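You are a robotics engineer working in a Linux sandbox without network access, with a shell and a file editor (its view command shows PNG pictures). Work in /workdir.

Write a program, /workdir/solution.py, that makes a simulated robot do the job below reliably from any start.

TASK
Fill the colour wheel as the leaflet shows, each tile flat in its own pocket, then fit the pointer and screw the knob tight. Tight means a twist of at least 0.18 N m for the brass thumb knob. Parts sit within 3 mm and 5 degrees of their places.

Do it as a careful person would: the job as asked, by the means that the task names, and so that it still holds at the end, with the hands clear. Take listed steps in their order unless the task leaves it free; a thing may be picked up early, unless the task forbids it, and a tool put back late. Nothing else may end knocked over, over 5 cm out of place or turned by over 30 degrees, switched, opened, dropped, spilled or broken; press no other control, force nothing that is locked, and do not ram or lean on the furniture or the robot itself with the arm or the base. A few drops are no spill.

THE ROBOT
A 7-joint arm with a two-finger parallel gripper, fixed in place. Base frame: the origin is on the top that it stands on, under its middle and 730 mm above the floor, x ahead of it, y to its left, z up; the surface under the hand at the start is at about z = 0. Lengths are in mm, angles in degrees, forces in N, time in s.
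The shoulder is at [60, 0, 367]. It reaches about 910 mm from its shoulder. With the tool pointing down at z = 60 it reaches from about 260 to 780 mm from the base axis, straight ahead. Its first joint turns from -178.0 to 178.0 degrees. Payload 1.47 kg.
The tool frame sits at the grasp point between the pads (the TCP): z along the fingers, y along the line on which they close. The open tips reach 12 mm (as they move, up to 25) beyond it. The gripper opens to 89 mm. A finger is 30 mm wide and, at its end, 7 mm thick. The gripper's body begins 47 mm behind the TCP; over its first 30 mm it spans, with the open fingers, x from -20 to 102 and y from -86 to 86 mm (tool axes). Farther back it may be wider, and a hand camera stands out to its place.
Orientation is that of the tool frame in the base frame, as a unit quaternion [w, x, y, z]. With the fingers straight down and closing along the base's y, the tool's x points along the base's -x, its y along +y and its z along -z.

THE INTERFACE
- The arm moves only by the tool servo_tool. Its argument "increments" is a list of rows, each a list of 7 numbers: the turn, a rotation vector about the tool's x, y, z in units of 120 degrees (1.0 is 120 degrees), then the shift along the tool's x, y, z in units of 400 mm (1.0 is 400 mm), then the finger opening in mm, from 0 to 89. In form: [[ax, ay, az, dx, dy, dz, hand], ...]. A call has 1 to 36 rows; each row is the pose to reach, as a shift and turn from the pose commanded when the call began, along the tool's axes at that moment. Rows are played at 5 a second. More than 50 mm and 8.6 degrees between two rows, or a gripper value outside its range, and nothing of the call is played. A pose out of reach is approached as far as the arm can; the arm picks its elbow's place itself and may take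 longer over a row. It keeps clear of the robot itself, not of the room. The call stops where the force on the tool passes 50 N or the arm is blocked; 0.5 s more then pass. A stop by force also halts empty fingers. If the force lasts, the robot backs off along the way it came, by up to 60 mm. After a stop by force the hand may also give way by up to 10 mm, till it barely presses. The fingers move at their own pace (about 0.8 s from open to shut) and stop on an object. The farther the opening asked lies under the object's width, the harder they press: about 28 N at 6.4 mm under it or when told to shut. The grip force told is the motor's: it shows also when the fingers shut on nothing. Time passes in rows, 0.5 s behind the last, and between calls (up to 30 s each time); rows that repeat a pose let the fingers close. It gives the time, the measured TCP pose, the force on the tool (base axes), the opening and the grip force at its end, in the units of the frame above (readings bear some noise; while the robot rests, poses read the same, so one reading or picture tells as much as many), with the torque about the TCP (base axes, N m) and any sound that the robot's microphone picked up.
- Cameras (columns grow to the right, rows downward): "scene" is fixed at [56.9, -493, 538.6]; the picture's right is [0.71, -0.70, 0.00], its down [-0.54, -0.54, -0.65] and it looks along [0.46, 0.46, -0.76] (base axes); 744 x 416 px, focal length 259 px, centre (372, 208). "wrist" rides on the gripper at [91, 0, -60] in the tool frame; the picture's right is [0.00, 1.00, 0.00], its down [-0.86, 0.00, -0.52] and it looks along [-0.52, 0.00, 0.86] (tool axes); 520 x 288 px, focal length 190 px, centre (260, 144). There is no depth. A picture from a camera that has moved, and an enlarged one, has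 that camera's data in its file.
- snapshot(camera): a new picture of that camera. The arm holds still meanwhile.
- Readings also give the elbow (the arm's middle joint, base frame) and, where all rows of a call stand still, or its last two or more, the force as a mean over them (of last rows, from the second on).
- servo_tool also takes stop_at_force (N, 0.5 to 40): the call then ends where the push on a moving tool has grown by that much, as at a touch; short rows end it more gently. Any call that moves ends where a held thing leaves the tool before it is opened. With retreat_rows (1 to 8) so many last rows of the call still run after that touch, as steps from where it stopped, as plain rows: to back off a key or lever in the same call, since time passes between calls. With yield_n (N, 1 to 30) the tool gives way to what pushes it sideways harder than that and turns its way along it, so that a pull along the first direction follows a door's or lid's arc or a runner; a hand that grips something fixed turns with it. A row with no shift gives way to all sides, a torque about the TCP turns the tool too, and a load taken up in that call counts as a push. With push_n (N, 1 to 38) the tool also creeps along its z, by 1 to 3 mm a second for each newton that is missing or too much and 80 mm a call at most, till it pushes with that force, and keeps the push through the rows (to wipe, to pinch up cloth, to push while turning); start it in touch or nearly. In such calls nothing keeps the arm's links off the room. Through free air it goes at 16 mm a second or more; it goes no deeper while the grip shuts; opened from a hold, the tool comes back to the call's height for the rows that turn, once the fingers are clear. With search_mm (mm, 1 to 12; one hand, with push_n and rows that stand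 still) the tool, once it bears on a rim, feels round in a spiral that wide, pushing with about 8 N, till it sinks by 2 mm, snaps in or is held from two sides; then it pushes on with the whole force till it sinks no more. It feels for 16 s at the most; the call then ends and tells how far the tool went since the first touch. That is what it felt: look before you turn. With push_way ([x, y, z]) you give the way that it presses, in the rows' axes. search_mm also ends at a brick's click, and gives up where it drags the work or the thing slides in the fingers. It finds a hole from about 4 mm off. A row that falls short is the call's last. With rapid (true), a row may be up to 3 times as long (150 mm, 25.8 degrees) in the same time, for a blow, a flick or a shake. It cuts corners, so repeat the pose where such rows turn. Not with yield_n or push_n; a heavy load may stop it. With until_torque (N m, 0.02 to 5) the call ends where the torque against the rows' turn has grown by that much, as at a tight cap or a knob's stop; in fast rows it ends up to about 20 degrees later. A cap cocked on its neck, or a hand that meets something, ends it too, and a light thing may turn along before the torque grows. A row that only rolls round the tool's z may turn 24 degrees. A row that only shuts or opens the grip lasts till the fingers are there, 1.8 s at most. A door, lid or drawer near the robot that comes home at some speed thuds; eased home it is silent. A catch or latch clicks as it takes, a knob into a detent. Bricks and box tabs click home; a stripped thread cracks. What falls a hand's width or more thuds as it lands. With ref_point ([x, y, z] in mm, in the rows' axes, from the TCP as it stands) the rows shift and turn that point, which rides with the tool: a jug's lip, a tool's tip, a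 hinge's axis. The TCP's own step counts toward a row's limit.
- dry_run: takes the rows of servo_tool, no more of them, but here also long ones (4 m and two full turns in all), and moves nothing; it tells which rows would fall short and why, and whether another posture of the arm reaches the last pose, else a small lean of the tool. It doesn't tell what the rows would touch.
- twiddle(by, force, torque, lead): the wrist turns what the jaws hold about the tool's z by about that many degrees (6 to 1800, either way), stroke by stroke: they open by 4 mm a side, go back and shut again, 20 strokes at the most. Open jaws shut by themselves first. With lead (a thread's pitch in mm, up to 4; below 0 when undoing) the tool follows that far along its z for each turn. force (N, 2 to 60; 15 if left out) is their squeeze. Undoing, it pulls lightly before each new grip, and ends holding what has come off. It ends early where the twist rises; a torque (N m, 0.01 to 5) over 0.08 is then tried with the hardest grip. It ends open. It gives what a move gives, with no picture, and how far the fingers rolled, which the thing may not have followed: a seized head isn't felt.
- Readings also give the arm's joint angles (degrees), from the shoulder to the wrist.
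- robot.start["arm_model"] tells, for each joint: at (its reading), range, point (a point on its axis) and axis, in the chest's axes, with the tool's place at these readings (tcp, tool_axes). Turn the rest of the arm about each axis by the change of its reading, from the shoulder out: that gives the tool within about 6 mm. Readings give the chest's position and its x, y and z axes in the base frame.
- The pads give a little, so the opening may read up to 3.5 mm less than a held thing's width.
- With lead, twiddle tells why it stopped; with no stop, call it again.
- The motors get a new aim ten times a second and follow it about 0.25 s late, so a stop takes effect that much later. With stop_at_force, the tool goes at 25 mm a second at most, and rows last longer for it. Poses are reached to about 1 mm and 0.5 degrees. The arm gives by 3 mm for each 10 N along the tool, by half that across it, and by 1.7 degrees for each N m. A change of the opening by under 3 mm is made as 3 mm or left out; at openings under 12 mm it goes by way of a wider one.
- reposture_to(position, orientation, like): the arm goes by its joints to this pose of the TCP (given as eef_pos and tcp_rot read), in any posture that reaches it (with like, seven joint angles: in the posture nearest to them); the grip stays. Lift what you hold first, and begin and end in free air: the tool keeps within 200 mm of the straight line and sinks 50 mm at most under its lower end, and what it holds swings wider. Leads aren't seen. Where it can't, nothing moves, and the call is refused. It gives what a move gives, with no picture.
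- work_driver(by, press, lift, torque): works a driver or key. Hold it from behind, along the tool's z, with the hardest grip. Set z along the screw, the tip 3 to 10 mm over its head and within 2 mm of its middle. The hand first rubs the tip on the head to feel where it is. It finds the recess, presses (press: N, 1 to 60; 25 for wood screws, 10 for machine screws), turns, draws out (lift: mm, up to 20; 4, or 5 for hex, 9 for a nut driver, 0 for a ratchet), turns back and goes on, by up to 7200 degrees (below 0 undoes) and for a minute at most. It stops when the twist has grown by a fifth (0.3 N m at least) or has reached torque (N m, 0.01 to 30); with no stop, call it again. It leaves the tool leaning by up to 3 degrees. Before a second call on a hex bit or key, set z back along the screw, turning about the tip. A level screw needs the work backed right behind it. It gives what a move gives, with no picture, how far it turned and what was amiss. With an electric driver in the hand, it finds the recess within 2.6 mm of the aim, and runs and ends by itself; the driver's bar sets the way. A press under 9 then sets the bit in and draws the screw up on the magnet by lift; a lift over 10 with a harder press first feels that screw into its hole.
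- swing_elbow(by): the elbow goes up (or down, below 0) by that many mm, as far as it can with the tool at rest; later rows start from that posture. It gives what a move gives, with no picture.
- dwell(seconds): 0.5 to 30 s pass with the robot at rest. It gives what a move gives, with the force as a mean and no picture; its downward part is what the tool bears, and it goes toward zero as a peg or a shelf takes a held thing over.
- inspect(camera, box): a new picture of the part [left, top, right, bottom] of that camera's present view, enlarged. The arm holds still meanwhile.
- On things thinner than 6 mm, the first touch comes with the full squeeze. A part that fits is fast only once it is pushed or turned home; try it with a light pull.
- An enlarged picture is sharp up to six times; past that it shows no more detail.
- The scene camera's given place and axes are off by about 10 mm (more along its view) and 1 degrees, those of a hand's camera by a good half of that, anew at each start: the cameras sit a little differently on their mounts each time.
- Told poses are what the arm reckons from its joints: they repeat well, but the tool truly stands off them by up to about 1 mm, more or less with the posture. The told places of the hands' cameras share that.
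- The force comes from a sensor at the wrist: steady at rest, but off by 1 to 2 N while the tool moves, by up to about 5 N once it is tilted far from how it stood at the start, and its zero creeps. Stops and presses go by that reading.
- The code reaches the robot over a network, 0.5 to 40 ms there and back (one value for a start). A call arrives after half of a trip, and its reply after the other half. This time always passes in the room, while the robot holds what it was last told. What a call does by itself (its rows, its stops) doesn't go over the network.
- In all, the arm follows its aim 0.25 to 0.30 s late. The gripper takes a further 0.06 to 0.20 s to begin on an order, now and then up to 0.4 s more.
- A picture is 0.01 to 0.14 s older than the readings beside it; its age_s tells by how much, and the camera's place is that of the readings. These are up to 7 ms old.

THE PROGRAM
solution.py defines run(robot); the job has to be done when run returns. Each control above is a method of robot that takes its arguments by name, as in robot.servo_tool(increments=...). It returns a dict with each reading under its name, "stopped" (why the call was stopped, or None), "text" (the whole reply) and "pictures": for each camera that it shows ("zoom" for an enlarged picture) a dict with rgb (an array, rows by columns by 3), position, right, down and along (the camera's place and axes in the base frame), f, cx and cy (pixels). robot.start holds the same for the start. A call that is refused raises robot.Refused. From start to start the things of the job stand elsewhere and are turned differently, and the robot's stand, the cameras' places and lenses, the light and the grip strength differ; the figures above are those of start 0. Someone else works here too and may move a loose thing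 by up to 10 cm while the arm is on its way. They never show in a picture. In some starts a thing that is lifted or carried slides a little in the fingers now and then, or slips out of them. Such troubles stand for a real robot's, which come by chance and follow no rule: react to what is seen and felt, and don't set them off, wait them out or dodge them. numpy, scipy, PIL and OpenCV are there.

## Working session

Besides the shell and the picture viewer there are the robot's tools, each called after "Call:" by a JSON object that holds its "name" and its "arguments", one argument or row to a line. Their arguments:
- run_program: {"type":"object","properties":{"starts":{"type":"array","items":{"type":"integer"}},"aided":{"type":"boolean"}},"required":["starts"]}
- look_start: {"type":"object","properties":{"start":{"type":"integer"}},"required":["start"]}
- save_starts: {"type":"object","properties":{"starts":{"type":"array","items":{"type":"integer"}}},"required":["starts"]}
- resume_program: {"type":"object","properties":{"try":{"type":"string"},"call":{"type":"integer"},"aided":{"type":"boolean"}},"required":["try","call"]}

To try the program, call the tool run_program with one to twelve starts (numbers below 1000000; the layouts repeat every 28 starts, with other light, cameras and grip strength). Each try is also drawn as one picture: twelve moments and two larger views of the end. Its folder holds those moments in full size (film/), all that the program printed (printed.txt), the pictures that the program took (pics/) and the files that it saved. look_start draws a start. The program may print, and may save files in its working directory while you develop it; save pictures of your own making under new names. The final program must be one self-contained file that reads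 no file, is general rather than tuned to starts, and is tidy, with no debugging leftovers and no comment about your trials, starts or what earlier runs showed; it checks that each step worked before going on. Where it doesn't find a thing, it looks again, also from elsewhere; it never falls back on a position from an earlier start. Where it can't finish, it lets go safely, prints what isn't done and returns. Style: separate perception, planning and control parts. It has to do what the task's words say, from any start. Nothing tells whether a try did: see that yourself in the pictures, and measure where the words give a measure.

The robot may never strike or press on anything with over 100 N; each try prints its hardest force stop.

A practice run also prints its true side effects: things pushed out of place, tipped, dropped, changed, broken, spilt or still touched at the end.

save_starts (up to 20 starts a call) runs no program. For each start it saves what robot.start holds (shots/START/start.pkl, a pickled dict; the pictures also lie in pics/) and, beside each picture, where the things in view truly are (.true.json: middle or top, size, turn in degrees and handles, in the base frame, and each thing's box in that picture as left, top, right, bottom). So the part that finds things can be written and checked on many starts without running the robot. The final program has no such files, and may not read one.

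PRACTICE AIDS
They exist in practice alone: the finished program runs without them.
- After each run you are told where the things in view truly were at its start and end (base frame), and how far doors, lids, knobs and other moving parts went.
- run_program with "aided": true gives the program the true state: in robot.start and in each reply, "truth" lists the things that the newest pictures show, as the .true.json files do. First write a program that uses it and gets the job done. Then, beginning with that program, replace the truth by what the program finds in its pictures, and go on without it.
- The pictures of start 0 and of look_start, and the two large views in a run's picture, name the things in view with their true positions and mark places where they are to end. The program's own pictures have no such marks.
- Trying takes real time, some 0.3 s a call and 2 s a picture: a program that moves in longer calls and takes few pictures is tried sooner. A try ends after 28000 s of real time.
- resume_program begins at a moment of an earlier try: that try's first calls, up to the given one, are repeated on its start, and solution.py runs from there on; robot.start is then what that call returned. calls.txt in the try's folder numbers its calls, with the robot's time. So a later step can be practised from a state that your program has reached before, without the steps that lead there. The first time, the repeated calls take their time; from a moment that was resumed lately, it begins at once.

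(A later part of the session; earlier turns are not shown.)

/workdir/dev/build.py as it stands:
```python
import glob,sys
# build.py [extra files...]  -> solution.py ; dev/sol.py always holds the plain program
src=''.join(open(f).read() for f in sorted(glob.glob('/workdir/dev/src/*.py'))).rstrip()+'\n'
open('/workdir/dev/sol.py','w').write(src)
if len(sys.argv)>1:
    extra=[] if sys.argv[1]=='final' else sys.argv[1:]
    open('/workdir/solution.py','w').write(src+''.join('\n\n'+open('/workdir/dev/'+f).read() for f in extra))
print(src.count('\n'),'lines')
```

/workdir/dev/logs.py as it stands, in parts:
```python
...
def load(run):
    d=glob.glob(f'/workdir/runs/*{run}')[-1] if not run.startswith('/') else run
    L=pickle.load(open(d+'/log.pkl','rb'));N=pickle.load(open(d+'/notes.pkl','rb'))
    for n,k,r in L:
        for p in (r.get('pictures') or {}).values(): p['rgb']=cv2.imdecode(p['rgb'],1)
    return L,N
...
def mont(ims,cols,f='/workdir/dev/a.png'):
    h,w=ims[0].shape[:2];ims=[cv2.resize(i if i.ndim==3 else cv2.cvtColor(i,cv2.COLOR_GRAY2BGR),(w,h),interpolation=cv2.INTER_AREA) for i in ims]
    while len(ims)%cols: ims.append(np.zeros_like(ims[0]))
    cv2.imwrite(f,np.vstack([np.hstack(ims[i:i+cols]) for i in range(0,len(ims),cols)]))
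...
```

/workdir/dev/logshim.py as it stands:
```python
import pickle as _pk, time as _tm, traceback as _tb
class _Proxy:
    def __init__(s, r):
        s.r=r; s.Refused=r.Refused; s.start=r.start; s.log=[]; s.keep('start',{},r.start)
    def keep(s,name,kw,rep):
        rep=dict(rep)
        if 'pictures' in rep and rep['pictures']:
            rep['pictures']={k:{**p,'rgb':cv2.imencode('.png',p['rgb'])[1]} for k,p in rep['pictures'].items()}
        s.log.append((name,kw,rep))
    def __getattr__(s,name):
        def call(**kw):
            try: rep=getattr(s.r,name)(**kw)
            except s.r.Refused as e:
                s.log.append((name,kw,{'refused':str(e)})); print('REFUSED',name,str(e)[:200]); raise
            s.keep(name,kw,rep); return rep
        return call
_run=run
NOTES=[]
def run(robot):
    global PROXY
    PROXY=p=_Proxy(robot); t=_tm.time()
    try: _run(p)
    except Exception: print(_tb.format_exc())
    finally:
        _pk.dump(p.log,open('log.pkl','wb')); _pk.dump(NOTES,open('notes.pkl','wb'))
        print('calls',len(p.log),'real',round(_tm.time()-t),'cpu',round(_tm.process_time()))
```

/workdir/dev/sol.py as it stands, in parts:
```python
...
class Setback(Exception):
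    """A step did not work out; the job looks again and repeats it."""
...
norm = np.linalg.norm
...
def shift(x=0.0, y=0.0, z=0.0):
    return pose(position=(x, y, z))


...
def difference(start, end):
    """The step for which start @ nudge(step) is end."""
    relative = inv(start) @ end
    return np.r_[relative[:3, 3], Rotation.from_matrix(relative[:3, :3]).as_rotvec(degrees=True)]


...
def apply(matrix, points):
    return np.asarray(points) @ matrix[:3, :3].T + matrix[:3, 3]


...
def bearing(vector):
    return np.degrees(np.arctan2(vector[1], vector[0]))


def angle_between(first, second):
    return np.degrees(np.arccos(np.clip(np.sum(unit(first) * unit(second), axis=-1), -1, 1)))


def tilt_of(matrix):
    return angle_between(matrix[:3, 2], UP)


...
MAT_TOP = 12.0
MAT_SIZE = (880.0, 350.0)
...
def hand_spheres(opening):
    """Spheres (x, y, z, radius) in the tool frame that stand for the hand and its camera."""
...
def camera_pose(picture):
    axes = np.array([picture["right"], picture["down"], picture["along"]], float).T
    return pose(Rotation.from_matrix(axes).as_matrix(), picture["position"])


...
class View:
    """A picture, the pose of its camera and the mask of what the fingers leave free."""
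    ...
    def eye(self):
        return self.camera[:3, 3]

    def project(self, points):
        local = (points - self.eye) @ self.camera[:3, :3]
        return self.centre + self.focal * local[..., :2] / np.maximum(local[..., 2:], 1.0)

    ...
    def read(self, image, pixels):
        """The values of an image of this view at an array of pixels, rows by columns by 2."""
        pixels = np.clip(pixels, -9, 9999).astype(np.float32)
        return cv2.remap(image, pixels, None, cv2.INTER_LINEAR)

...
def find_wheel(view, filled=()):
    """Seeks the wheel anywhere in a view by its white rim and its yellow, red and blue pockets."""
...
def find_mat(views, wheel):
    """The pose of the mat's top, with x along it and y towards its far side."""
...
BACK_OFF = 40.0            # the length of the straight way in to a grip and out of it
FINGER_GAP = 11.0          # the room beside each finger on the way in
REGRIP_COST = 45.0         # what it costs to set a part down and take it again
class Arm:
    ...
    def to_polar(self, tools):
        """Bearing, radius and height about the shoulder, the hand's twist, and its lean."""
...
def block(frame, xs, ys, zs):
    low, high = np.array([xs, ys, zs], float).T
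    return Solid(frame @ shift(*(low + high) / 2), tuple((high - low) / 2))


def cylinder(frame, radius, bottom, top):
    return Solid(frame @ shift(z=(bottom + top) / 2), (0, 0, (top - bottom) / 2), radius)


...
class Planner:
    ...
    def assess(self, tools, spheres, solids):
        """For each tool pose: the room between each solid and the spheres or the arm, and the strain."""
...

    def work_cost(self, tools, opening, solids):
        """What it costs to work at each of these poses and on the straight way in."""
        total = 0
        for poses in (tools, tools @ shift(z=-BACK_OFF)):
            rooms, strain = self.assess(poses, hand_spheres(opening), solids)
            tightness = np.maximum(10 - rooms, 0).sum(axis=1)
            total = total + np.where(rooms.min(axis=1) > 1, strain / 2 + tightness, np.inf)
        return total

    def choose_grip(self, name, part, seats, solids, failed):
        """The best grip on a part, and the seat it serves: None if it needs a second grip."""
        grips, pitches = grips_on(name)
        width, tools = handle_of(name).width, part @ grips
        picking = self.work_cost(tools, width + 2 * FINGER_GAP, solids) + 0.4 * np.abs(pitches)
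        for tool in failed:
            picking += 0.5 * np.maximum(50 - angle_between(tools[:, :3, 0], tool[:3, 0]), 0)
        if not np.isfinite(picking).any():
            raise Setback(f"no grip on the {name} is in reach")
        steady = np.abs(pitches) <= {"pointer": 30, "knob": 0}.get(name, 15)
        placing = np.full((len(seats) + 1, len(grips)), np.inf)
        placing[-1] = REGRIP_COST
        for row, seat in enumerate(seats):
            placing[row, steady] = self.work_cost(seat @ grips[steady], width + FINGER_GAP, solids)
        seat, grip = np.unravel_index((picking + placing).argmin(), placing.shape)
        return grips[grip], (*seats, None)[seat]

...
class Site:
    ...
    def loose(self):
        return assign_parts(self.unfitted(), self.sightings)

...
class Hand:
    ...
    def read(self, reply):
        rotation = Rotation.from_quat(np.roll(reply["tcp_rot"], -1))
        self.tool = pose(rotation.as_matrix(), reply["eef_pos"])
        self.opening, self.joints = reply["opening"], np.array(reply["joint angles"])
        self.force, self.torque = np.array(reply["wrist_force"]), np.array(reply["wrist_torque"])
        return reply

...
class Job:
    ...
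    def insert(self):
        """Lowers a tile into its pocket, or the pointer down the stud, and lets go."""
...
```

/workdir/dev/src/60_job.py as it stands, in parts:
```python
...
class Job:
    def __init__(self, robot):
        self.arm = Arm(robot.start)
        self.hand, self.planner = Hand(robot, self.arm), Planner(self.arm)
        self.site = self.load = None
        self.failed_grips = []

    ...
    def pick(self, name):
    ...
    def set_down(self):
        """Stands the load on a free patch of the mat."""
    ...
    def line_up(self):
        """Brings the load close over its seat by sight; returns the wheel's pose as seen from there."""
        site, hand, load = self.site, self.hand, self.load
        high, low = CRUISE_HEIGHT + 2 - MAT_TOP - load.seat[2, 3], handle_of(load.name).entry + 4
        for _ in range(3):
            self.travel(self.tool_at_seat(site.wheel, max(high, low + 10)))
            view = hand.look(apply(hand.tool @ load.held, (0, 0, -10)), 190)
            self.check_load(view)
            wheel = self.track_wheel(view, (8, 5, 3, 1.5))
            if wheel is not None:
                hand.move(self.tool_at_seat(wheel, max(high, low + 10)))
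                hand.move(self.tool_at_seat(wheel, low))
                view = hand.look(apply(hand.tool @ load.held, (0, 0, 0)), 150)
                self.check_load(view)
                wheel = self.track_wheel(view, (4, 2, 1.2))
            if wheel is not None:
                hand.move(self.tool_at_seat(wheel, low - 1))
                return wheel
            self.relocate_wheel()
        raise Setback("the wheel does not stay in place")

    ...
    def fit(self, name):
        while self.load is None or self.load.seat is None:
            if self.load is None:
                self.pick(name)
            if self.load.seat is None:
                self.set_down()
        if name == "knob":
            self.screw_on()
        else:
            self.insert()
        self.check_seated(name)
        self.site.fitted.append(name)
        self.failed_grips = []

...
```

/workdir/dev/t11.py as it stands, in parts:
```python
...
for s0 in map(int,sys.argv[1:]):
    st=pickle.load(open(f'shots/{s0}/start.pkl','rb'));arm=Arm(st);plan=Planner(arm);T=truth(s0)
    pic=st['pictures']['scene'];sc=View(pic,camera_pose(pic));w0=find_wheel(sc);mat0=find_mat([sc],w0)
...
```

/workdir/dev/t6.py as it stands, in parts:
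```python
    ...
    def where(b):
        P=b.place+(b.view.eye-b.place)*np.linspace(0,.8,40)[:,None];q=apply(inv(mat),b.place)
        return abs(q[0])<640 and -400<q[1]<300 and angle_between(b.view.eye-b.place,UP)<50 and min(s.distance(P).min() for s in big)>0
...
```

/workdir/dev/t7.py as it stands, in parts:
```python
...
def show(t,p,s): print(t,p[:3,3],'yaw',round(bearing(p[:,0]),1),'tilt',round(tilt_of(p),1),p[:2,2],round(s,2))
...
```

View /workdir/dev/a.png

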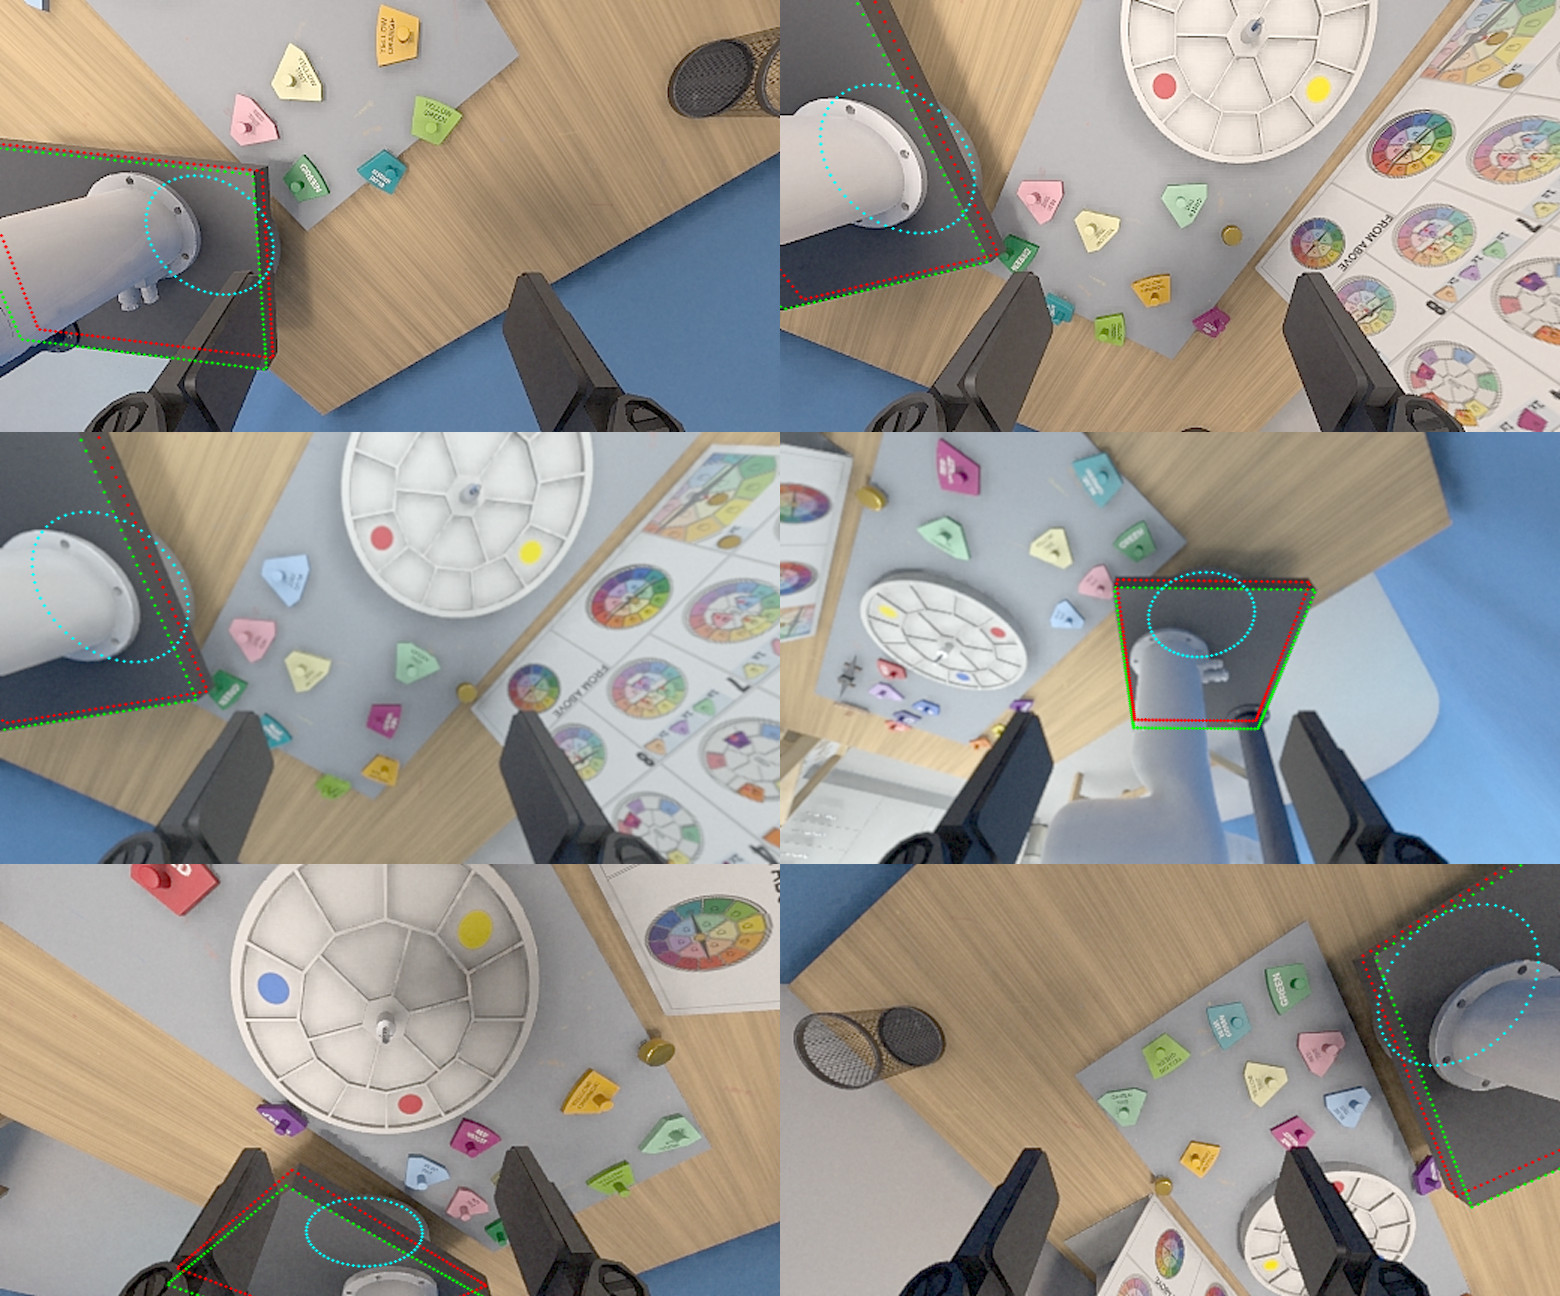

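```bash
cd /workdir && cat > dev/t13.py <<'E'
import sys,time;sys.path.insert(0,'dev')
from logs import *
ims=[]
for s0 in range(28):
    st=pickle.load(open(f'shots/{s0}/start.pkl','rb'))
    pic=st['pictures']['scene'];sc=View(pic,camera_pose(pic));w0=find_wheel(sc);mat=find_mat([sc],w0)
    xs,ys=np.meshgrid(np.arange(-900,900,4.6),np.arange(480,-480,-4.6));G=apply(mat,np.dstack([xs,ys,0*xs-12]))
    im=sc.read(sc.rgb,sc.project(G))[...,::-1].astype('u1').copy()
    f=lambda x,y:(int((x+900)/4.6),int((480-y)/4.6))
    cv2.rectangle(im,f(-600,335),f(600,-335),(0,255,0),1);cv2.putText(im,str(s0),(3,15),0,.5,(0,0,255),2);ims.append(im)
mont(ims,4)
E
python dev/t13.py
```

```text
(no output)
```

View /workdir/dev/a.png

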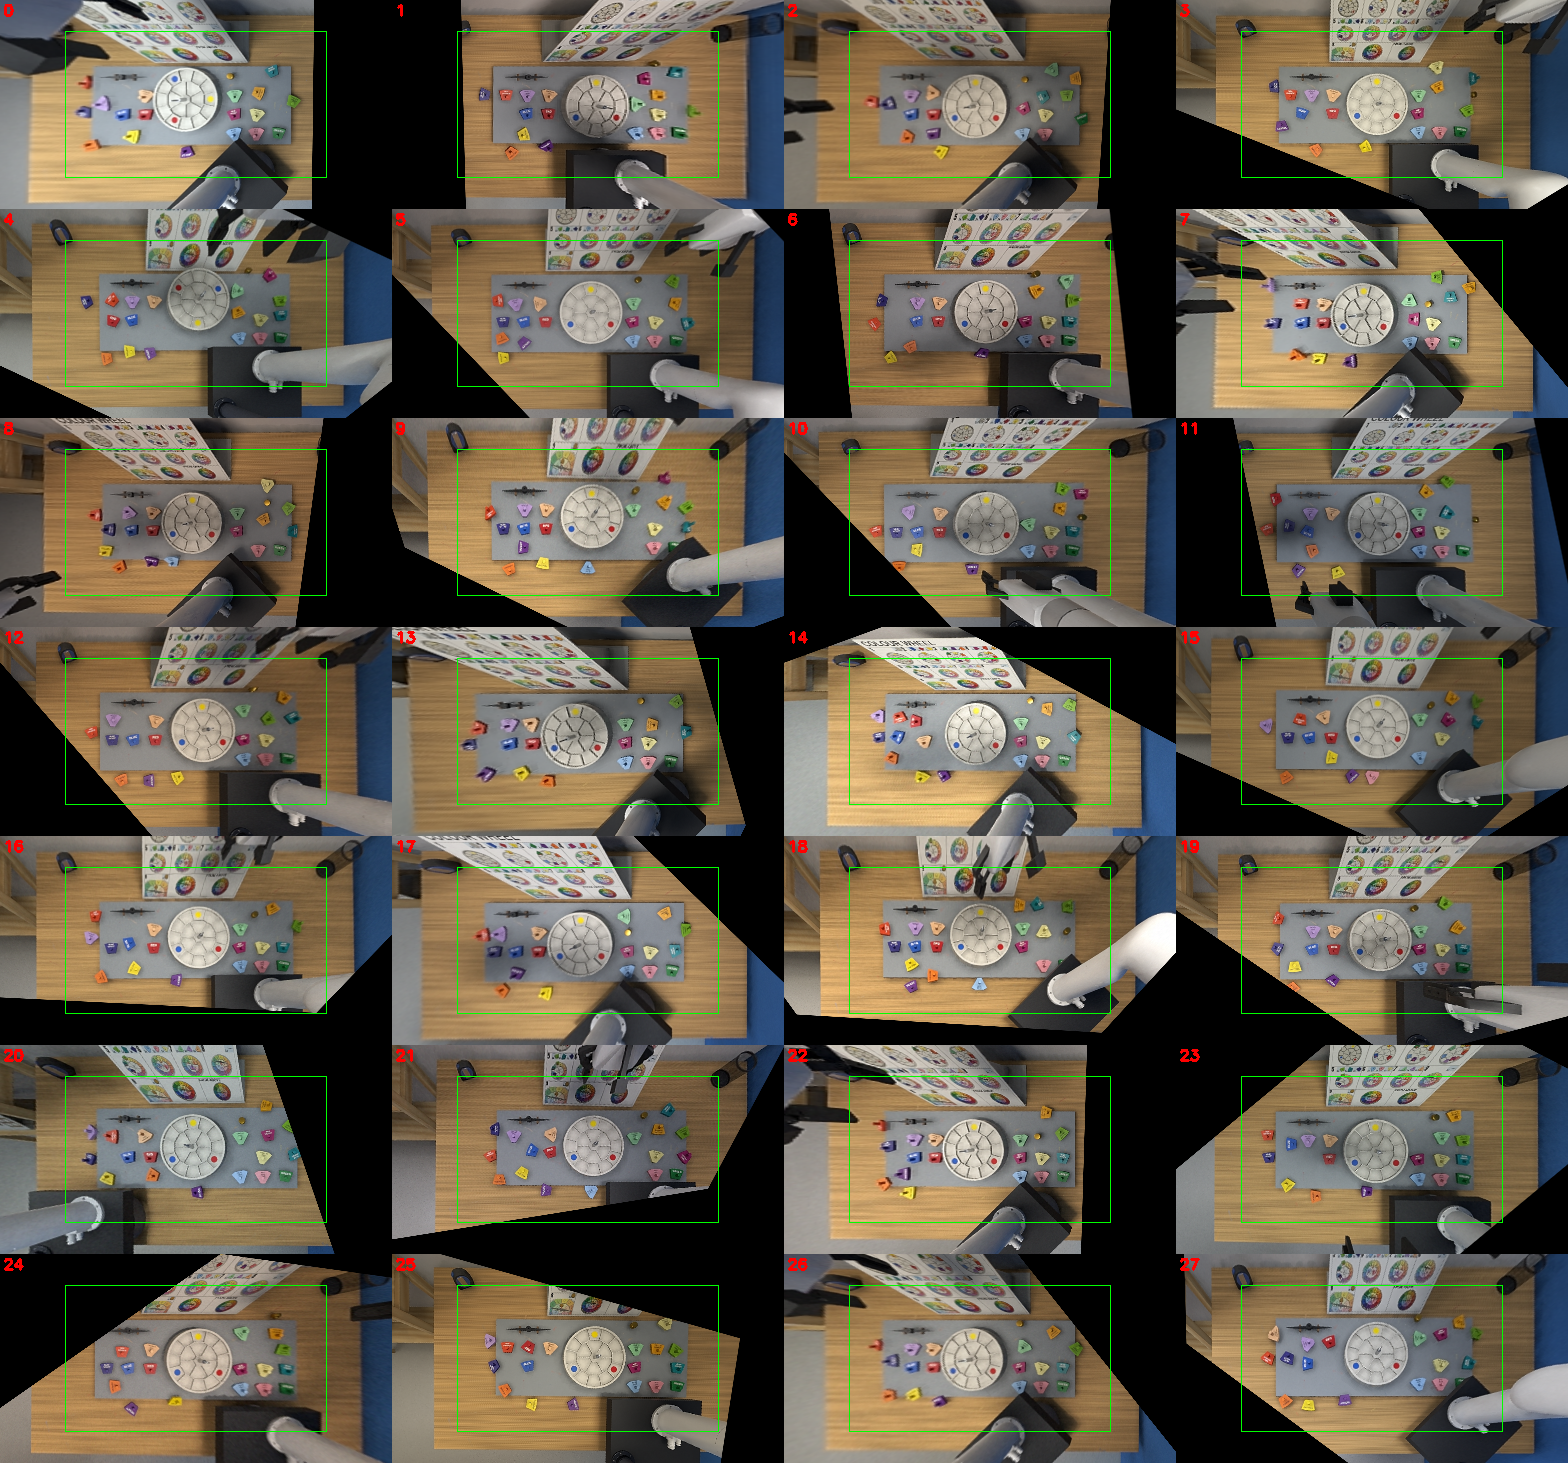

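```bash
cd /workdir && cat > dev/ed.py <<'E'
def sub(f,a,b,n=1):
    import glob
    f=f if '/' in f else glob.glob(f'/workdir/dev/src/{f}*.py')[0]
    s=open(f).read(); assert s.count(a)>=1,(f,a); open(f,'w').write(s.replace(a,b,n))
E
python - <<'E'
import sys;sys.path.insert(0,'dev')
from ed import sub
sub('40','''ROBOT_STAND = [block(np.eye(4), (-142, 142), (-137, 227), (0, 107)),
''','''ROBOT_STAND = [block(np.eye(4), (-140, 140), (-135, 225), (70, 104)), cylinder(np.eye(4), 112, 0, 75),
''')
sub('40','''    """The mat, and the space well beyond its ends and far side, where walls may stand."""
    x, y = np.array(MAT_SIZE) / 2
    far, up = 2000, (-100, 2000)
    return [block(mat, (-x, x), (-y, y), (-MAT_TOP, 0)), block(mat, (-far, far), (y + 210, far), up),
            block(mat, (x + 240, far), (-far, far), up), block(mat, (-far, -x - 240), (-far, far), up)]
''','''    """The mat, and the space well beyond it, where walls and other desk things may stand."""
    x, y = np.array(MAT_SIZE) / 2
    far, up = 2000, (-100, 2000)
    solids = [block(mat, (-x, x), (-y, y), (-MAT_TOP, 0)), block(mat, (-far, far), (y + 210, far), up)]
    for end in (mat, mat @ np.diag([-1.0, 1, 1, 1])):
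        solids += [block(end, (x + 260, far), (-far, far), up), block(end, (x + 80, far), (y + 90, far), (0, 200))]
    return solids
''')
E
python dev/build.py; (python dev/t11.py 0 2 8 9 > /tmp/a.txt 2>&1 &  python dev/t11.py 14 1 11 27 > /tmp/b.txt 2>&1; wait); cat /tmp/a.txt /tmp/b.txt
```

```text
1683 lines
0 15 12 green r224 p15 tw1/-92; red violet r225 p15 tw-1/61; red orange r764 p15 tw-145/-15; blue violet r735 p15 tw63/-9; red tint r163 p30 tw-10/2 STAGE; yellow tint r236 p15 tw36/-87
2 15 8 red violet r251 p15 tw-50/87; red orange r748 p15 tw-133/15; red tint r164 p30 tw-10/2 STAGE; yellow tint r237 p15 tw6/-35
8 15 15 red r415 p15 tw63/-18; violet r367 p15 tw67/-62; red violet !!! no clear way to [266. -56. 141.] [ 187. -184.   12.]; red tint r193 p15 tw44/-145
9 15 6 green r162 p30 tw-22/-7 STAGE; red orange r818 p30 tw-4/-2 STAGE; blue violet r731 p15 tw-119/36; red tint r145 p30 tw10/-0 STAGE; yellow tint r225 p15 tw1/-26
14 15 7 green r223 p15 tw0/-23; red violet r227 p15 tw-61/98; blue violet r725 p15 tw-122/36; red tint r164 p30 tw-11/1 STAGE; yellow tint r238 p15 tw6/-34
1 15 10 blue r402 p15 tw-75/55; red r325 p15 tw31/-32; violet r258 p15 tw6/3 STAGE; red violet r405 p0 tw2/-4 STAGE; red orange r528 p15 tw23/-1; blue violet r602 p15 tw-120/-21; red tint r264 p15 tw-97/76
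11 15 8 red r695 p15 tw-113/61; violet r507 p15 tw14/6; red violet r211 p15 tw5/-4 STAGE; red tint r183 p15 tw-2/-5 STAGE; yellow tint r246 p15 tw0/-47
27 15 7 green r162 p30 tw-12/-3 STAGE; orange r718 p15 tw-110/23; red orange r822 p45 tw-3/-7 STAGE; blue violet r742 p15 tw-2/-3; red tint r145 p30 tw10/-1 STAGE; yellow tint r224 p15 tw1/-25; orange tint r841 p45 tw-2/0 STAGE
```

```bash
cd /workdir && python - <<'E'
import sys;sys.path.insert(0,'dev')
from ed import sub
sub('40','''    def choose_grip(self, name, part, seats, solids, failed):
        """The best grip on a part, and the seat it serves: None if it needs a second grip."""''','''    def choose_grip(self, name, part, seats, solids, tried):
        """The best grip on a part, and the seat it serves: None if it needs a second grip.

        Tool poses that were tried before are shunned, and make one more regrip less welcome.
        """''')
sub('40','''        for tool in failed:
            picking += 0.5 * np.maximum(50 - angle_between(tools[:, :3, 0], tool[:3, 0]), 0)
''','''        for tool in tried:
            if norm(tool[:3, 3] - part[:3, 3]) < 60:
                picking += 0.4 * np.maximum(50 - angle_between(tools[:, :3, 0], tool[:3, 0]), 0)
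''')
sub('40','''        steady = np.abs(pitches) <= {"pointer": 30, "knob": 0}.get(name, 15)
        placing = np.full((len(seats) + 1, len(grips)), np.inf)
        placing[-1] = REGRIP_COST
        for row, seat in enumerate(seats):
            placing[row, steady] = self.work_cost(seat @ grips[steady], width + FINGER_GAP, solids)
''','''        steady = np.abs(pitches) <= (0 if name == "knob" else 30)
        placing = np.full((len(seats) + 1, len(grips)), np.inf)
        placing[-1] = REGRIP_COST * (10 if name == "pointer" else 1 + len(tried))
        for row, seat in enumerate(seats):
            placing[row, steady] = (self.work_cost(seat @ grips[steady], width + FINGER_GAP, solids, rise=70)
                                    + 3 * np.maximum(np.abs(pitches[steady]) - 15, 0))
''')
sub('40','''    def work_cost(self, tools, opening, solids):
        """What it costs to work at each of these poses and on the straight way in."""
        total = 0
        for poses in (tools, tools @ shift(z=-BACK_OFF)):
            rooms, strain = self.assess(poses, hand_spheres(opening), solids)
            tightness = np.maximum(10 - rooms, 0).sum(axis=1)
            total = total + np.where(rooms.min(axis=1) > 1, strain / 2 + tightness, np.inf)
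        return total
''','''    def work_cost(self, tools, opening, solids, rise=5):
        """What it costs to work at each of these poses, drawn back from it, and raised above it."""
        stations = np.concatenate([tools, tools @ shift(z=-BACK_OFF), shift(z=rise) @ tools])
        rooms, strain = self.assess(stations, hand_spheres(opening), solids)
        costs = np.where(rooms.min(axis=1) > 1, strain + np.maximum(10 - rooms, 0).sum(axis=1), np.inf)
        return costs.reshape(3, -1).max(axis=0)
''')
s=open('dev/src/60_job.py').read().replace('failed_grips','tried_grips');open('dev/src/60_job.py','w').write(s)
sub('60','''        while self.load is None or self.load.seat is None:
            if self.load is None:
                self.pick(name)
            if self.load.seat is None:
                self.set_down()
''','''        for _ in range(3):
            if self.load is None:
                self.pick(name)
            if self.load.seat is not None:
                break
            self.set_down()
        else:
            raise Setback(f"no grip on the {name} serves to fit it")
''')
E
python dev/build.py; python dev/t11.py 8 17 1
cat > dev/trace.py <<'E'
_T=[]
def _tr(*a):
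    t=[r.get('time_s') for n,k,r in PROXY.log if 'time_s' in r][-1]
    _T.append(f'{len(PROXY.log)-1} t{t:.0f} '+' '.join(np.array2string(x,precision=2,suppress_small=True) if isinstance(x,np.ndarray) else f'{x:.2f}' if isinstance(x,float) else str(x) for x in a))
    open('trace.txt','a').write(_T[-1]+'\n')
_print=print
def print(*a):
    _print(len(PROXY.log)-1,*a); _tr('PRINT',*a)
def _wrap(name,show,cls=None):
    f=getattr(cls,name) if cls else globals()[name]
    def g(*a,**k):
        r=f(*a,**k)
        try: show(r,*a,**k)
        except Exception as e: _tr('trace error',name,repr(e))
        return r
    if cls: setattr(cls,name,g)
    else: globals()[name]=g
def _note(kind,**k): NOTES.append(dict(kind=kind,call=len(PROXY.log)-1,**k))
_wrap('calibrate_mount',lambda r,*a:(_tr('mount',difference(np.eye(4),r[0]),np.array(r[2])),_note('mount',mount_error=r[0],wheel=r[1])))
_wrap('measure_part',lambda r,n,b,p:(_tr('measure',n,len(b),r[0][:3,3],'yaw',float(bearing(r[0][:,0])),'tilt',float(tilt_of(r[0])),float(r[1])),_note('measure',name=n,pose=r[0],share=r[1])))
_wrap('refine_lying',lambda r,n,v,p,g,*a:a and (_tr(' pre',difference(g,r[0]),float(r[1])),_note('pre',name=n,pose=r[0],guess=g,share=r[1])))
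_wrap('refine_held',lambda r,n,v,p,g,looseness=1:(_tr(' held',looseness,difference(g,r[0]),float(r[1])),_note('held',name=n,pose=v.tool@r[0],held=r[0],guess=g,share=r[1])))
_wrap('refine_seated',lambda r,n,v,p,g:(_tr(' seated',n,difference(g,r[0]),float(r[1])),_note('seated',name=n,pose=r[0],guess=g,share=r[1])))
_wrap('refine_wheel',lambda r,v,g,f,re,*a:re[0]!=14 and (_tr(' wheel',difference(g,r[0]),float(r[1])),_note('wheel',pose=r[0],guess=g,share=r[1],fitted=list(f))))
_wrap('choose_grip',lambda r,s,n,p,*a:_tr(' grip',n,'pitch',float(180-tilt_of(r[0])),s.arm.to_polar((p@r[0])[None])[0].round(),'STAGE' if r[1] is None else s.arm.to_polar((r[1]@r[0])[None])[0].round()),Planner)
_wrap('height_over_seat',lambda r,s,w:_tr(' over seat',difference(w@s.load.seat,s.hand.tool@s.load.held),s.hand.force),Job)
_wrap('line_up',lambda r,s:_tr(' lined',difference(r@s.load.seat,s.hand.tool@s.load.held),s.hand.opening),Job)
_wrap('survey',lambda r,s:(_tr('survey',{n:round(float(x.doubt),1) for n,x in s.site.loose().items()}),_note('site',mat=s.site.mat,leaflet=s.site.leaflet,gains=s.site.palette.gains)),Job)
_wrap('straighten',lambda r,s,*a:_tr(' straighten',s.joints),Hand)
E
python dev/build.py trace.py logshim.py
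```

```text
1689 lines
8 15 9 red r414 p15 tw73/-8; violet r367 p15 tw67/-62; red violet r226 p15 tw4/-1 STAGE; red tint r193 p15 tw5/2 STAGE
17 15 12 red r420 p15 tw75/-8; violet r466 p15 tw131/-2; red violet r231 p15 tw-106/50; red tint r199 p15 tw3/-0 STAGE
1 15 13 blue r400 p15 tw-125/6; red r324 p15 tw41/-22; violet r258 p15 tw6/3 STAGE; red violet r405 p0 tw2/-4 STAGE; red orange r528 p15 tw23/-1; blue violet r603 p15 tw-100/-1; red tint r263 p15 tw-137/36
1689 lines
```

Call:
{"name": "run_program", "arguments": {
  "starts": [3,15,0]
}}

```text
start 3: the program ran to its end; ended at 1459 s after 752 calls; force stops 1, the hardest at 50 N; side effects: none; picture: runs/015_start3/film.png
truly, at the start (base frame, mm): colour wheel base middle [310.0, 255.0, 51.0], turned -90.0 degrees; yellow tile middle [117.0, 301.0, 20.0], turned -152.0 degrees; yellow orange tile middle [390.0, -28.0, 25.0], turned -65.0 degrees; orange tile middle [105.0, 525.0, 13.0], turned 36.0 degrees; red orange tile middle [355.0, 640.0, 25.0], turned -90.0 degrees; red tile middle [271.0, 450.0, 25.0], turned -88.0 degrees; red violet tile middle [271.0, 62.0, 25.0], turned -76.0 degrees; violet tile middle [214.0, 681.0, 25.0], turned 99.0 degrees; blue violet tile middle [393.0, 718.0, 19.0], turned -173.0 degrees; blue tile middle [271.0, 590.0, 25.0], turned -107.0 degrees; blue green tile middle [432.0, -196.0, 21.0], turned 8.0 degrees; green tile middle [188.0, -131.0, 25.0], turned -99.0 degrees; yellow green tile middle [283.0, -164.0, 25.0], turned -66.0 degrees; yellow tint tile middle [477.0, -24.0, 25.0], turned -73.0 degrees; orange tint tile middle [350.0, 450.0, 25.0], turned -103.0 degrees; red tint tile middle [184.0, -35.0, 25.0], turned -90.0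 degrees
truly, at the end (base frame, mm): colour wheel base middle [280.0, 254.0, 51.0], turned -95.0 degrees; yellow tile middle [381.0, 245.0, 47.0], turned -95.0 degrees; yellow orange tile middle [363.0, 195.0, 47.0], turned -125.0 degrees; orange tile middle [322.0, 162.0, 47.0], turned -155.0 degrees; red orange tile middle [271.0, 153.0, 47.0], turned 175.0 degrees; red tile middle [221.0, 171.0, 47.0], turned 145.0 degrees; red violet tile middle [187.0, 212.0, 47.0], turned 115.0 degrees; violet tile middle [179.0, 263.0, 47.0], turned 85.0 degrees; blue violet tile middle [197.0, 313.0, 47.0], turned 55.0 degrees; blue tile middle [237.0, 346.0, 47.0], turned 25.0 degrees; blue green tile middle [289.0, 355.0, 47.0], turned -5.0 degrees; green tile middle [339.0, 337.0, 47.0], turned -35.0 degrees; yellow green tile middle [372.0, 297.0, 47.0], turned -65.0 degrees; yellow tint tile middle [327.0, 249.0, 47.0], turned -95.0 degrees; orange tint tile middle [314.0, 222.0, 60.0], turned 167.0 degrees; red tint tile middle [252.0, 215.0, 47.0], turned 145.0 degrees
81 setback: a move ended early: fell short
102 setback: a move ended early: fell short
143 setback: the green stops 2.4 mm above its seat
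144 setback: a move ended early: fell short
237 setback: a move ended early: fell short
258 setback: a move ended early: fell short
279 setback: a move ended early: fell short
366 REFUSED reposture_to it found no way there; nothing moved
369 REFUSED reposture_to it found no way there; nothing moved
377 could not look round: a move ended early: fell short
377 setback: the blue violet met something on its way down
380 could not look round: a move ended early: fell short
380 setback: the blue violet met something on its way down
386 could not look round: a move ended early: fell short
407 setback: a move ended early: fell short
429 setback: the blue violet does not sit right
541 setback: the yellow tint does not sit right
569 setback: the yellow tint does not sit right
653 setback: the orange tint stops 5.6 mm above its seat
662 setback: the orange tint stops 4.9 mm above its seat
671 setback: the orange tint stops 2.3 mm above its seat
672 setback: a move ended early: fell short
683 setback: a move ended early: fell short
700 setback: a move ended early: stopped in row 4: the held thing left the tool; the commanded pose is now the measured one
729 setback: the outline of the orange tint is unclear
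750 setback: the orange tint did not show from the side
750 giving up: too many setbacks
752 not done: orange tint, pointer, knob
752 calls 753 real 1338 cpu 95

start 15: the simulator could not run this start; take another

start 0: the simulator could not run this start; take another
```

```bash
cd /workdir; ls runs | tail -3; head -150 runs/015_start3/trace.txt | cut -c1-170
```

```text
015_start0
015_start15
015_start3
3 t3  straighten [ 14.1 -21.7  -0.1 136.2  -0.4  65.6 -89.6]
11 t17  straighten [ 55.2  -3.7   1.6 155.9 -25.1  22.3  74.6]
14 t20 mount [-2.79  2.43 -7.56 -0.02 -0.52 -0.33] [0.96 0.99 0.94 0.96 0.92]
22 t36 survey {'blue': 0.7, 'red': 1.0, 'yellow': 1.6, 'green': 1.9, 'violet': 1.5, 'orange': 1.1, 'red violet': 1.8, 'red orange': 1.2, 'yellow orange': 1.6, 'yellow gre
26 t46 measure blue 2 [265.51 592.1   12.13] yaw -17.16 tilt 0.43 0.90
26 t46  grip blue pitch 0.00 [  71.  627.   48. -108.    0.    0.] [ 59. 394.  70.  41.  -0.  -0.]
28 t51  pre [-0.11 -0.06  0.06  0.13 -0.16 -0.01] 1.00
32 t62  held 1 [-1.86  0.15 -0.    0.09  0.23  3.56] 0.98
32 t62  wheel [ 0.08 -0.11  0.02 -0.05 -0.1   0.02] 0.93
35 t64  held 1 [ 0.95 -0.17  0.13 -0.07 -0.15  0.12] 0.99
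35 t64  wheel [-0.   -0.2   0.35 -0.05 -0.12  0.01] 0.84
36 t66  lined [ 0.43  0.22  9.33  0.04 -0.18  0.17] 13.70
37 t67  over seat [ 0.03  0.12  4.73  0.04 -0.18  0.17] [-0.2  0.5  0.1]
38 t74  over seat [-2.58 -2.11 -2.67 -0.07  0.15 -0.8 ] [-0.3  0.1  0.7]
42 t78  wheel [ 1.51 -0.09  0.3  -0.04 -0.12 -0.7 ] 0.91
42 t78  seated blue [-0.12  0.08  0.54  0.49 -0.62  0.29] 0.98
46 t85  straighten [ 42.4  26.8  11.7 123.5  29.7  39.4  -6.3]
47 t85 measure red 2 [264.37 449.52  12.14] yaw 1.36 tilt 0.50 0.98
47 t85  grip red pitch 0.00 [ 66. 494.  48.   6.  -0.  -0.] [ 40. 266.  70. -91.   0.   0.]
49 t89  pre [ 0.22 -0.46 -0.28 -0.17 -0.07  0.29] 1.00
53 t99  held 1 [-0.48 -2.27 -0.01 -0.23  0.08  0.33] 0.81
53 t99  wheel [-0.08  0.21  0.19  0.09  0.02  0.03] 0.86
56 t102  held 1 [ 0.09  1.1  -0.08 -0.08  0.03  0.42] 0.90
56 t102  wheel [ 0.24 -0.21  0.65  0.04  0.09 -0.06] 0.75
57 t103  lined [-0.17  0.18  9.68  0.36  0.18  0.05] 13.70
58 t104  over seat [ 0.58 -0.29  3.28  0.36  0.18  0.05] [ 0.   0.1 -0.6]
59 t117  over seat [ 0.55 -1.62 -2.11 -0.17 -0.33 -0.87] [-0.5  0.2 -0.1]
63 t120  wheel [-0.15 -0.21  0.48  0.03  0.08  0.01] 0.86
63 t120  seated red [ 0.1  -0.34  0.67 -1.55 -0.43  0.72] 0.98
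67 t127 measure yellow 2 [117.24 307.21   6.42] yaw -63.53 tilt 16.17 0.85
67 t127  grip yellow pitch 15.00 [ 81. 311.  44. -93.  -1.  -3.] [ 36. 432.  73.  13.  -3.  15.]
69 t130  pre [-0.23  0.32 -0.11  0.14  0.1  -0.54] 0.86
73 t139  held 1 [-0.98 -1.08  0.41  0.05 -0.04  0.11] 0.89
73 t139  wheel [ 0.47 -0.3  -0.33 -0.03  0.02  0.1 ] 0.83
76 t141  held 1 [ 0.64  1.11 -0.32 -0.45  0.38 -0.3 ] 0.66
76 t141  held 4 [ 1.74  1.98  1.16 -0.32  0.28  0.65] 0.80
76 t141  wheel [ 0.17  0.38  0.38 -0.    0.   -0.02] 0.80
77 t142  lined [-0.24  0.1   9.41  0.2  -0.05 -0.03] 13.70
78 t143  over seat [-0.31 -0.03  4.91  0.16  0.05 -0.03] [-0.9  0.5  0.4]
79 t160  over seat [-2.73 -1.03 -1.39 -0.11 -0.22 -0.14] [-4.9  0.   7.8]
81 t163 PRINT setback: a move ended early: fell short
88 t172 measure yellow 2 [404.47 252.6   36.02] yaw -0.46 tilt 6.43 0.75
88 t172  grip yellow pitch 0.00 [ 37. 424.  72.   3.  -4.  -5.] [ 36. 430.  70.   3.  -0.  -0.]
90 t175  pre [-0.65 -0.56 -0.59  0.13 -0.25  0.35] 0.78
94 t182  held 1 [-1.67 -1.28 -0.01 -0.1   0.12  0.11] 0.66
94 t182  held 4 [-2.81 -2.31 -2.9  -4.48  5.3  -0.45] 0.90
94 t182  wheel [-3.75 -1.08  0.03 -0.04  0.03  0.15] 0.90
97 t184  held 1 [ 0.42  0.19  0.11 -0.18  0.2  -1.11] 0.85
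97 t184  wheel [-0.18 -0.03  0.24  0.06  0.04  0.03] 0.85
98 t185  lined [-0.28  0.16  8.88 -0.14  0.16 -0.05] 13.70
99 t186  over seat [ 0.17  0.21  2.19 -0.06 -0.06 -0.05] [0.1 0.1 0. ]
100 t204  over seat [ 0.35 -3.22 -3.41 -1.05 -0.4  -1.71] [ 1.3 -5.7 10.8]
102 t206 PRINT setback: a move ended early: fell short
109 t215 measure yellow 2 [406.93 251.89  35.49] yaw -1.03 tilt 4.95 0.82
109 t215  grip yellow pitch 0.00 [ 36. 426.  71. -47.  -3.  -4.] [ 36. 427.  70. -47.  -0.   0.]
111 t219  pre [-1.34  0.31 -0.61 -0.11 -0.11 -0.62] 0.78
115 t226  held 1 [ 0.22  0.16 -0.04  0.02  0.11  0.91] 0.65
115 t226  held 4 [-1.76 -0.07 -2.17  0.64  3.63  0.04] 0.95
115 t226  wheel [ 3.55  0.4   0.19 -0.03  0.08 -0.75] 0.93
118 t228  held 1 [ 1.31 -0.55  0.22 -0.06 -0.36  0.28] 0.76
118 t228  held 4 [ 1.97 -0.52  2.16  0.12  0.68  0.09] 0.89
118 t228  wheel [-0.06  0.04  0.59 -0.06  0.08 -0.06] 0.90
119 t229  lined [-0.04  0.43  8.86  0.05  0.04  0.04] 13.70
120 t230  over seat [-0.72  0.12  3.36  0.05  0.04  0.04] [-0.3  0.1 -0.5]
121 t247  over seat [-3.57  4.56 -2.17  0.22  0.6  -0.3 ] [-5.7 -3.   7.8]
125 t251  wheel [-1.41  3.42  0.64 -0.03  0.02  0.8 ] 0.87
125 t251  seated yellow [ 0.6   0.26  1.35  0.65 -0.81 -0.39] 0.98
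127 t258  straighten [-13.9  -3.8 -11.6 163.  -13.8  44.  109.4]
130 t263  straighten [-49.1  -2.2  -6.  163.2  21.2  40.7  77.2]
131 t263 measure green 2 [ 181.24 -129.05   12.54] yaw -9.66 tilt 1.21 1.00
131 t263  grip green pitch 15.00 [-47. 179.  52.  -3.   1.  15.] [ 49. 454.  73. -29.   7.  13.]
133 t270  pre [-1.01  1.11 -0.38 -0.27  0.17  0.66] 0.89
137 t280  held 1 [-0.36  1.02  0.09 -0.02 -0.03  0.55] 0.83
137 t280  wheel [ 0.41  0.05  0.2  -0.14  0.08  0.17] 0.85
140 t282  held 1 [ 0.69  0.07 -0.23  0.2   0.23  0.12] 0.86
140 t282  wheel [ 0.05  0.21  0.14 -0.18 -0.01 -0.12] 0.72
141 t284  lined [-0.14 -0.48  9.74 -0.14  0.23  0.08] 13.70
142 t285  over seat [ 0.15 -0.44  5.63 -0.08 -0.19  0.16] [-0.4  0.4 -0.3]
143 t302  over seat [ 0.22  0.48  2.42 -0.14 -0.74 -2.24] [0.  1.2 6.3]
143 t302  over seat [ 0.22  0.48  2.42 -0.14 -0.74 -2.24] [0.  1.2 6.3]
143 t302 PRINT setback: the green stops 2.4 mm above its seat
144 t303 PRINT setback: a move ended early: fell short
147 t306  held 1 [-1.68  0.49  0.51 -0.35 -0.38  3.87] 0.95
147 t306  wheel [ 1.53 -0.24  0.22 -0.15  0.08 -0.07] 0.85
150 t308  held 1 [ 0.68 -0.87 -0.25  0.15  0.15  0.41] 0.66
150 t308  held 4 [ 1.27 -1.39  0.96  0.91  0.92  0.85] 0.74
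150 t308  wheel [ 0.03 -0.01  0.32 -0.22  0.01 -0.12] 0.72
151 t309  lined [-0.23 -0.69  8.89 -0.07  0.11  0.17] 13.70
152 t310  over seat [-0.78 -0.32  4.79 -0.07  0.11  0.17] [ 0.   0.2 -0.2]
153 t313  over seat [-1.1   0.71 -0.62  0.06 -0.24  0.25] [-0.9  0.   0.4]
157 t316  wheel [-0.01  0.24  0.24 -0.11 -0.03  0.07] 0.86
157 t316  seated green [-0.09 -0.26  0.12  0.27 -0.09 -0.2 ] 1.00
161 t325  straighten [62.3 45.8 14.1 96.2 20.1 25.  51.6]
162 t325 measure violet 2 [221.54 681.83  13.23] yaw -171.03 tilt 1.76 0.92
162 t325  grip violet pitch 0.00 [ 77. 701.  49.  -8.  -0.   0.] [ 59. 303.  70.   1.  -0.  -0.]
164 t330  pre [ 0.04 -0.07 -0.62 -0.12  0.21 -0.06] 0.86
168 t339  held 1 [-0.1   1.08 -0.11  0.11 -0.06 -2.95] 0.62
168 t339  held 4 [ 1.09  2.09 -3.14 -1.51  0.83 -2.37] 0.99
168 t339  wheel [-0.32 -0.03  0.14 -0.06 -0.09 -0.06] 0.94
171 t341  held 1 [-0.53 -0.94  0.07  0.09 -0.05  0.82] 0.96
171 t341  wheel [-0.25  0.02  0.56 -0.06 -0.08 -0.14] 0.79
172 t342  lined [ 0.67  0.13  8.82  0.02 -0.27  0.12] 13.70
173 t344  over seat [ 0.08  0.02  2.52  0.02 -0.27  0.12] [-0.1  0.7 -0.4]
174 t354  over seat [ 1.22  4.11 -5.12 -0.75  0.34  0.22] [0.  1.3 1.1]
178 t358  wheel [-0.34 -1.66  0.44 -0.03 -0.06  0.21] 0.93
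178 t358  seated violet [0.35 0.42 0.13 1.71 1.2  0.65] 0.98
182 t364 measure orange 2 [110.3  519.53   1.03] yaw 125.75 tilt 0.82 0.77
182 t364  grip orange pitch 0.00 [ 84. 522.  37.  91.   0.  -0.] [ 30. 345.  70. -41.  -0.   0.]
184 t369  pre [-0.27  0.78  0.16 -0.29 -0.05  0.13] 0.97
189 t381  held 1 [-0.64 -0.81 -0.07 -0.26  0.22  0.19] 0.93
189 t381  wheel [-0.21  0.47  0.28  0.02  0.05 -0.07] 0.85
192 t384  held 1 [ 1.    1.31  0.04 -0.26  0.22 -0.99] 0.67
192 t384  held 4 [ 0.44  0.49 -0.58 -4.02  3.34 -0.93] 0.69
192 t384  wheel [-0.17  0.17  0.27  0.13  0.06  0.12] 0.75
193 t385  lined [ 0.11 -0.46  8.92 -0.25  0.09  0.05] 13.70
194 t386  over seat [ 0.61 -0.16  1.42 -0.32 -0.    0.05] [-0.9  0.2  0.5]
194 t386  over seat [ 0.61 -0.16  1.42 -0.32 -0.    0.05] [-0.9  0.2  0.5]
198 t389  wheel [ 0.1  -0.23  0.13 -0.01  0.   -0.18] 0.80
198 t389  seated orange [ 0.23  0.6   0.96 -1.17  0.16  0.55] 1.00
202 t397 measure red violet 2 [263.96  60.51  12.39] yaw 13.67 tilt 1.70 0.96
202 t397  grip red violet pitch 15.00 [ 16. 213.  51. -72.  14.   5.] [ 52. 269.  73.  88. -15.   1.]
204 t402  pre [-0.39  0.44  0.08  0.43 -0.15  0.12] 0.96
209 t418  held 1 [-0.33  0.63  0.05  0.09  0.03  0.16] 0.82
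209 t418  wheel [-0.06  0.11  0.51  0.11 -0.15  0.07] 0.79
212 t420  held 1 [ 0.09 -0.36 -0.06  0.13  0.05  0.1 ] 0.77
212 t420  held 4 [ 0.06 -0.57  0.5   0.87  0.31  0.29] 0.68
212 t420  wheel [-0.   -0.17  0.31  0.11 -0.12 -0.04] 0.72
213 t421  lined [ 0.16 -0.57  8.88 -0.14 -0.03  0.12] 14.10
214 t422  over seat [ 0.19  0.14  4.78 -0.21  0.04  0.24] [-0.1 -0.3  1.8]
215 t430  over seat [-1.32  1.96 -1.51  0.24 -0.58  1.71] [-0.3  0.5  0.9]
219 t434  wheel [ 1.09  0.21  0.1   0.03 -0.06  0.13] 0.80
219 t434  seated red violet [-0.39  0.32 -0.03  0.36 -1.07 -0.73] 0.92
223 t443 measure red orange 2 [348.68 639.63  12.19] yaw 0.08 tilt 0.74 0.96
223 t443  grip red orange pitch 0.00 [ 66. 702.  48.  24.  -0.  -0.] [ 33. 299.  70. -33.  -0.   0.]
225 t447  pre [-0.17 -0.24 -0.16 -0.18  0.04  0.01] 0.99
229 t456  held 1 [ 0.   -1.39 -0.05 -0.13 -0.   -0.31] 0.85
229 t456  wheel [-0.28  0.1   0.31  0.05  0.02 -0.13] 0.87
232 t459  held 1 [ 0.29  1.01 -0.03 -0.08 -0.    0.09] 0.91
232 t459  wheel [ 0.3  -0.15  0.55  0.04  0.05  0.13] 0.76
233 t460  lined [ 0.28 -0.1   9.58 -0.05 -0.04  0.3 ] 13.70
234 t461  over seat [ 0.28  0.01  4.18 -0.05 -0.04  0.3 ] [0.  0.6 0. ]
235 t478  over seat [ 5.35 -3.25 -2.42  0.76 -0.26 -2.45] [ 5.8 -0.1  7.3]
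237 t481 PRINT setback: a move ended early: fell short
244 t490 measure red orange 2 [309.77 156.39  35.9 ] yaw -91.34 tilt 5.62 0.76
244 t490  grip red orange pitch 0.00 [ 33. 296.  72. -34.  -5.   2.] [ 33. 299.  70. -33.  -0.   0.]
246 t494  pre [-0.15 -0.97 -0.15  0.17  0.17  0.77] 0.76
250 t501  held 1 [ 0.04 -1.2  -0.03 -0.07 -0.   -0.86] 0.86
250 t501  wheel [-0.95 -3.98  0.11  0.05  0.04 -0.76] 0.87
253 t503  held 1 [ 0.3   1.19 -0.06 -0.16 -0.   -0.15] 0.92
253 t503  wheel [ 0.1  -0.62  0.15  0.06  0.04  0.12] 0.73
```

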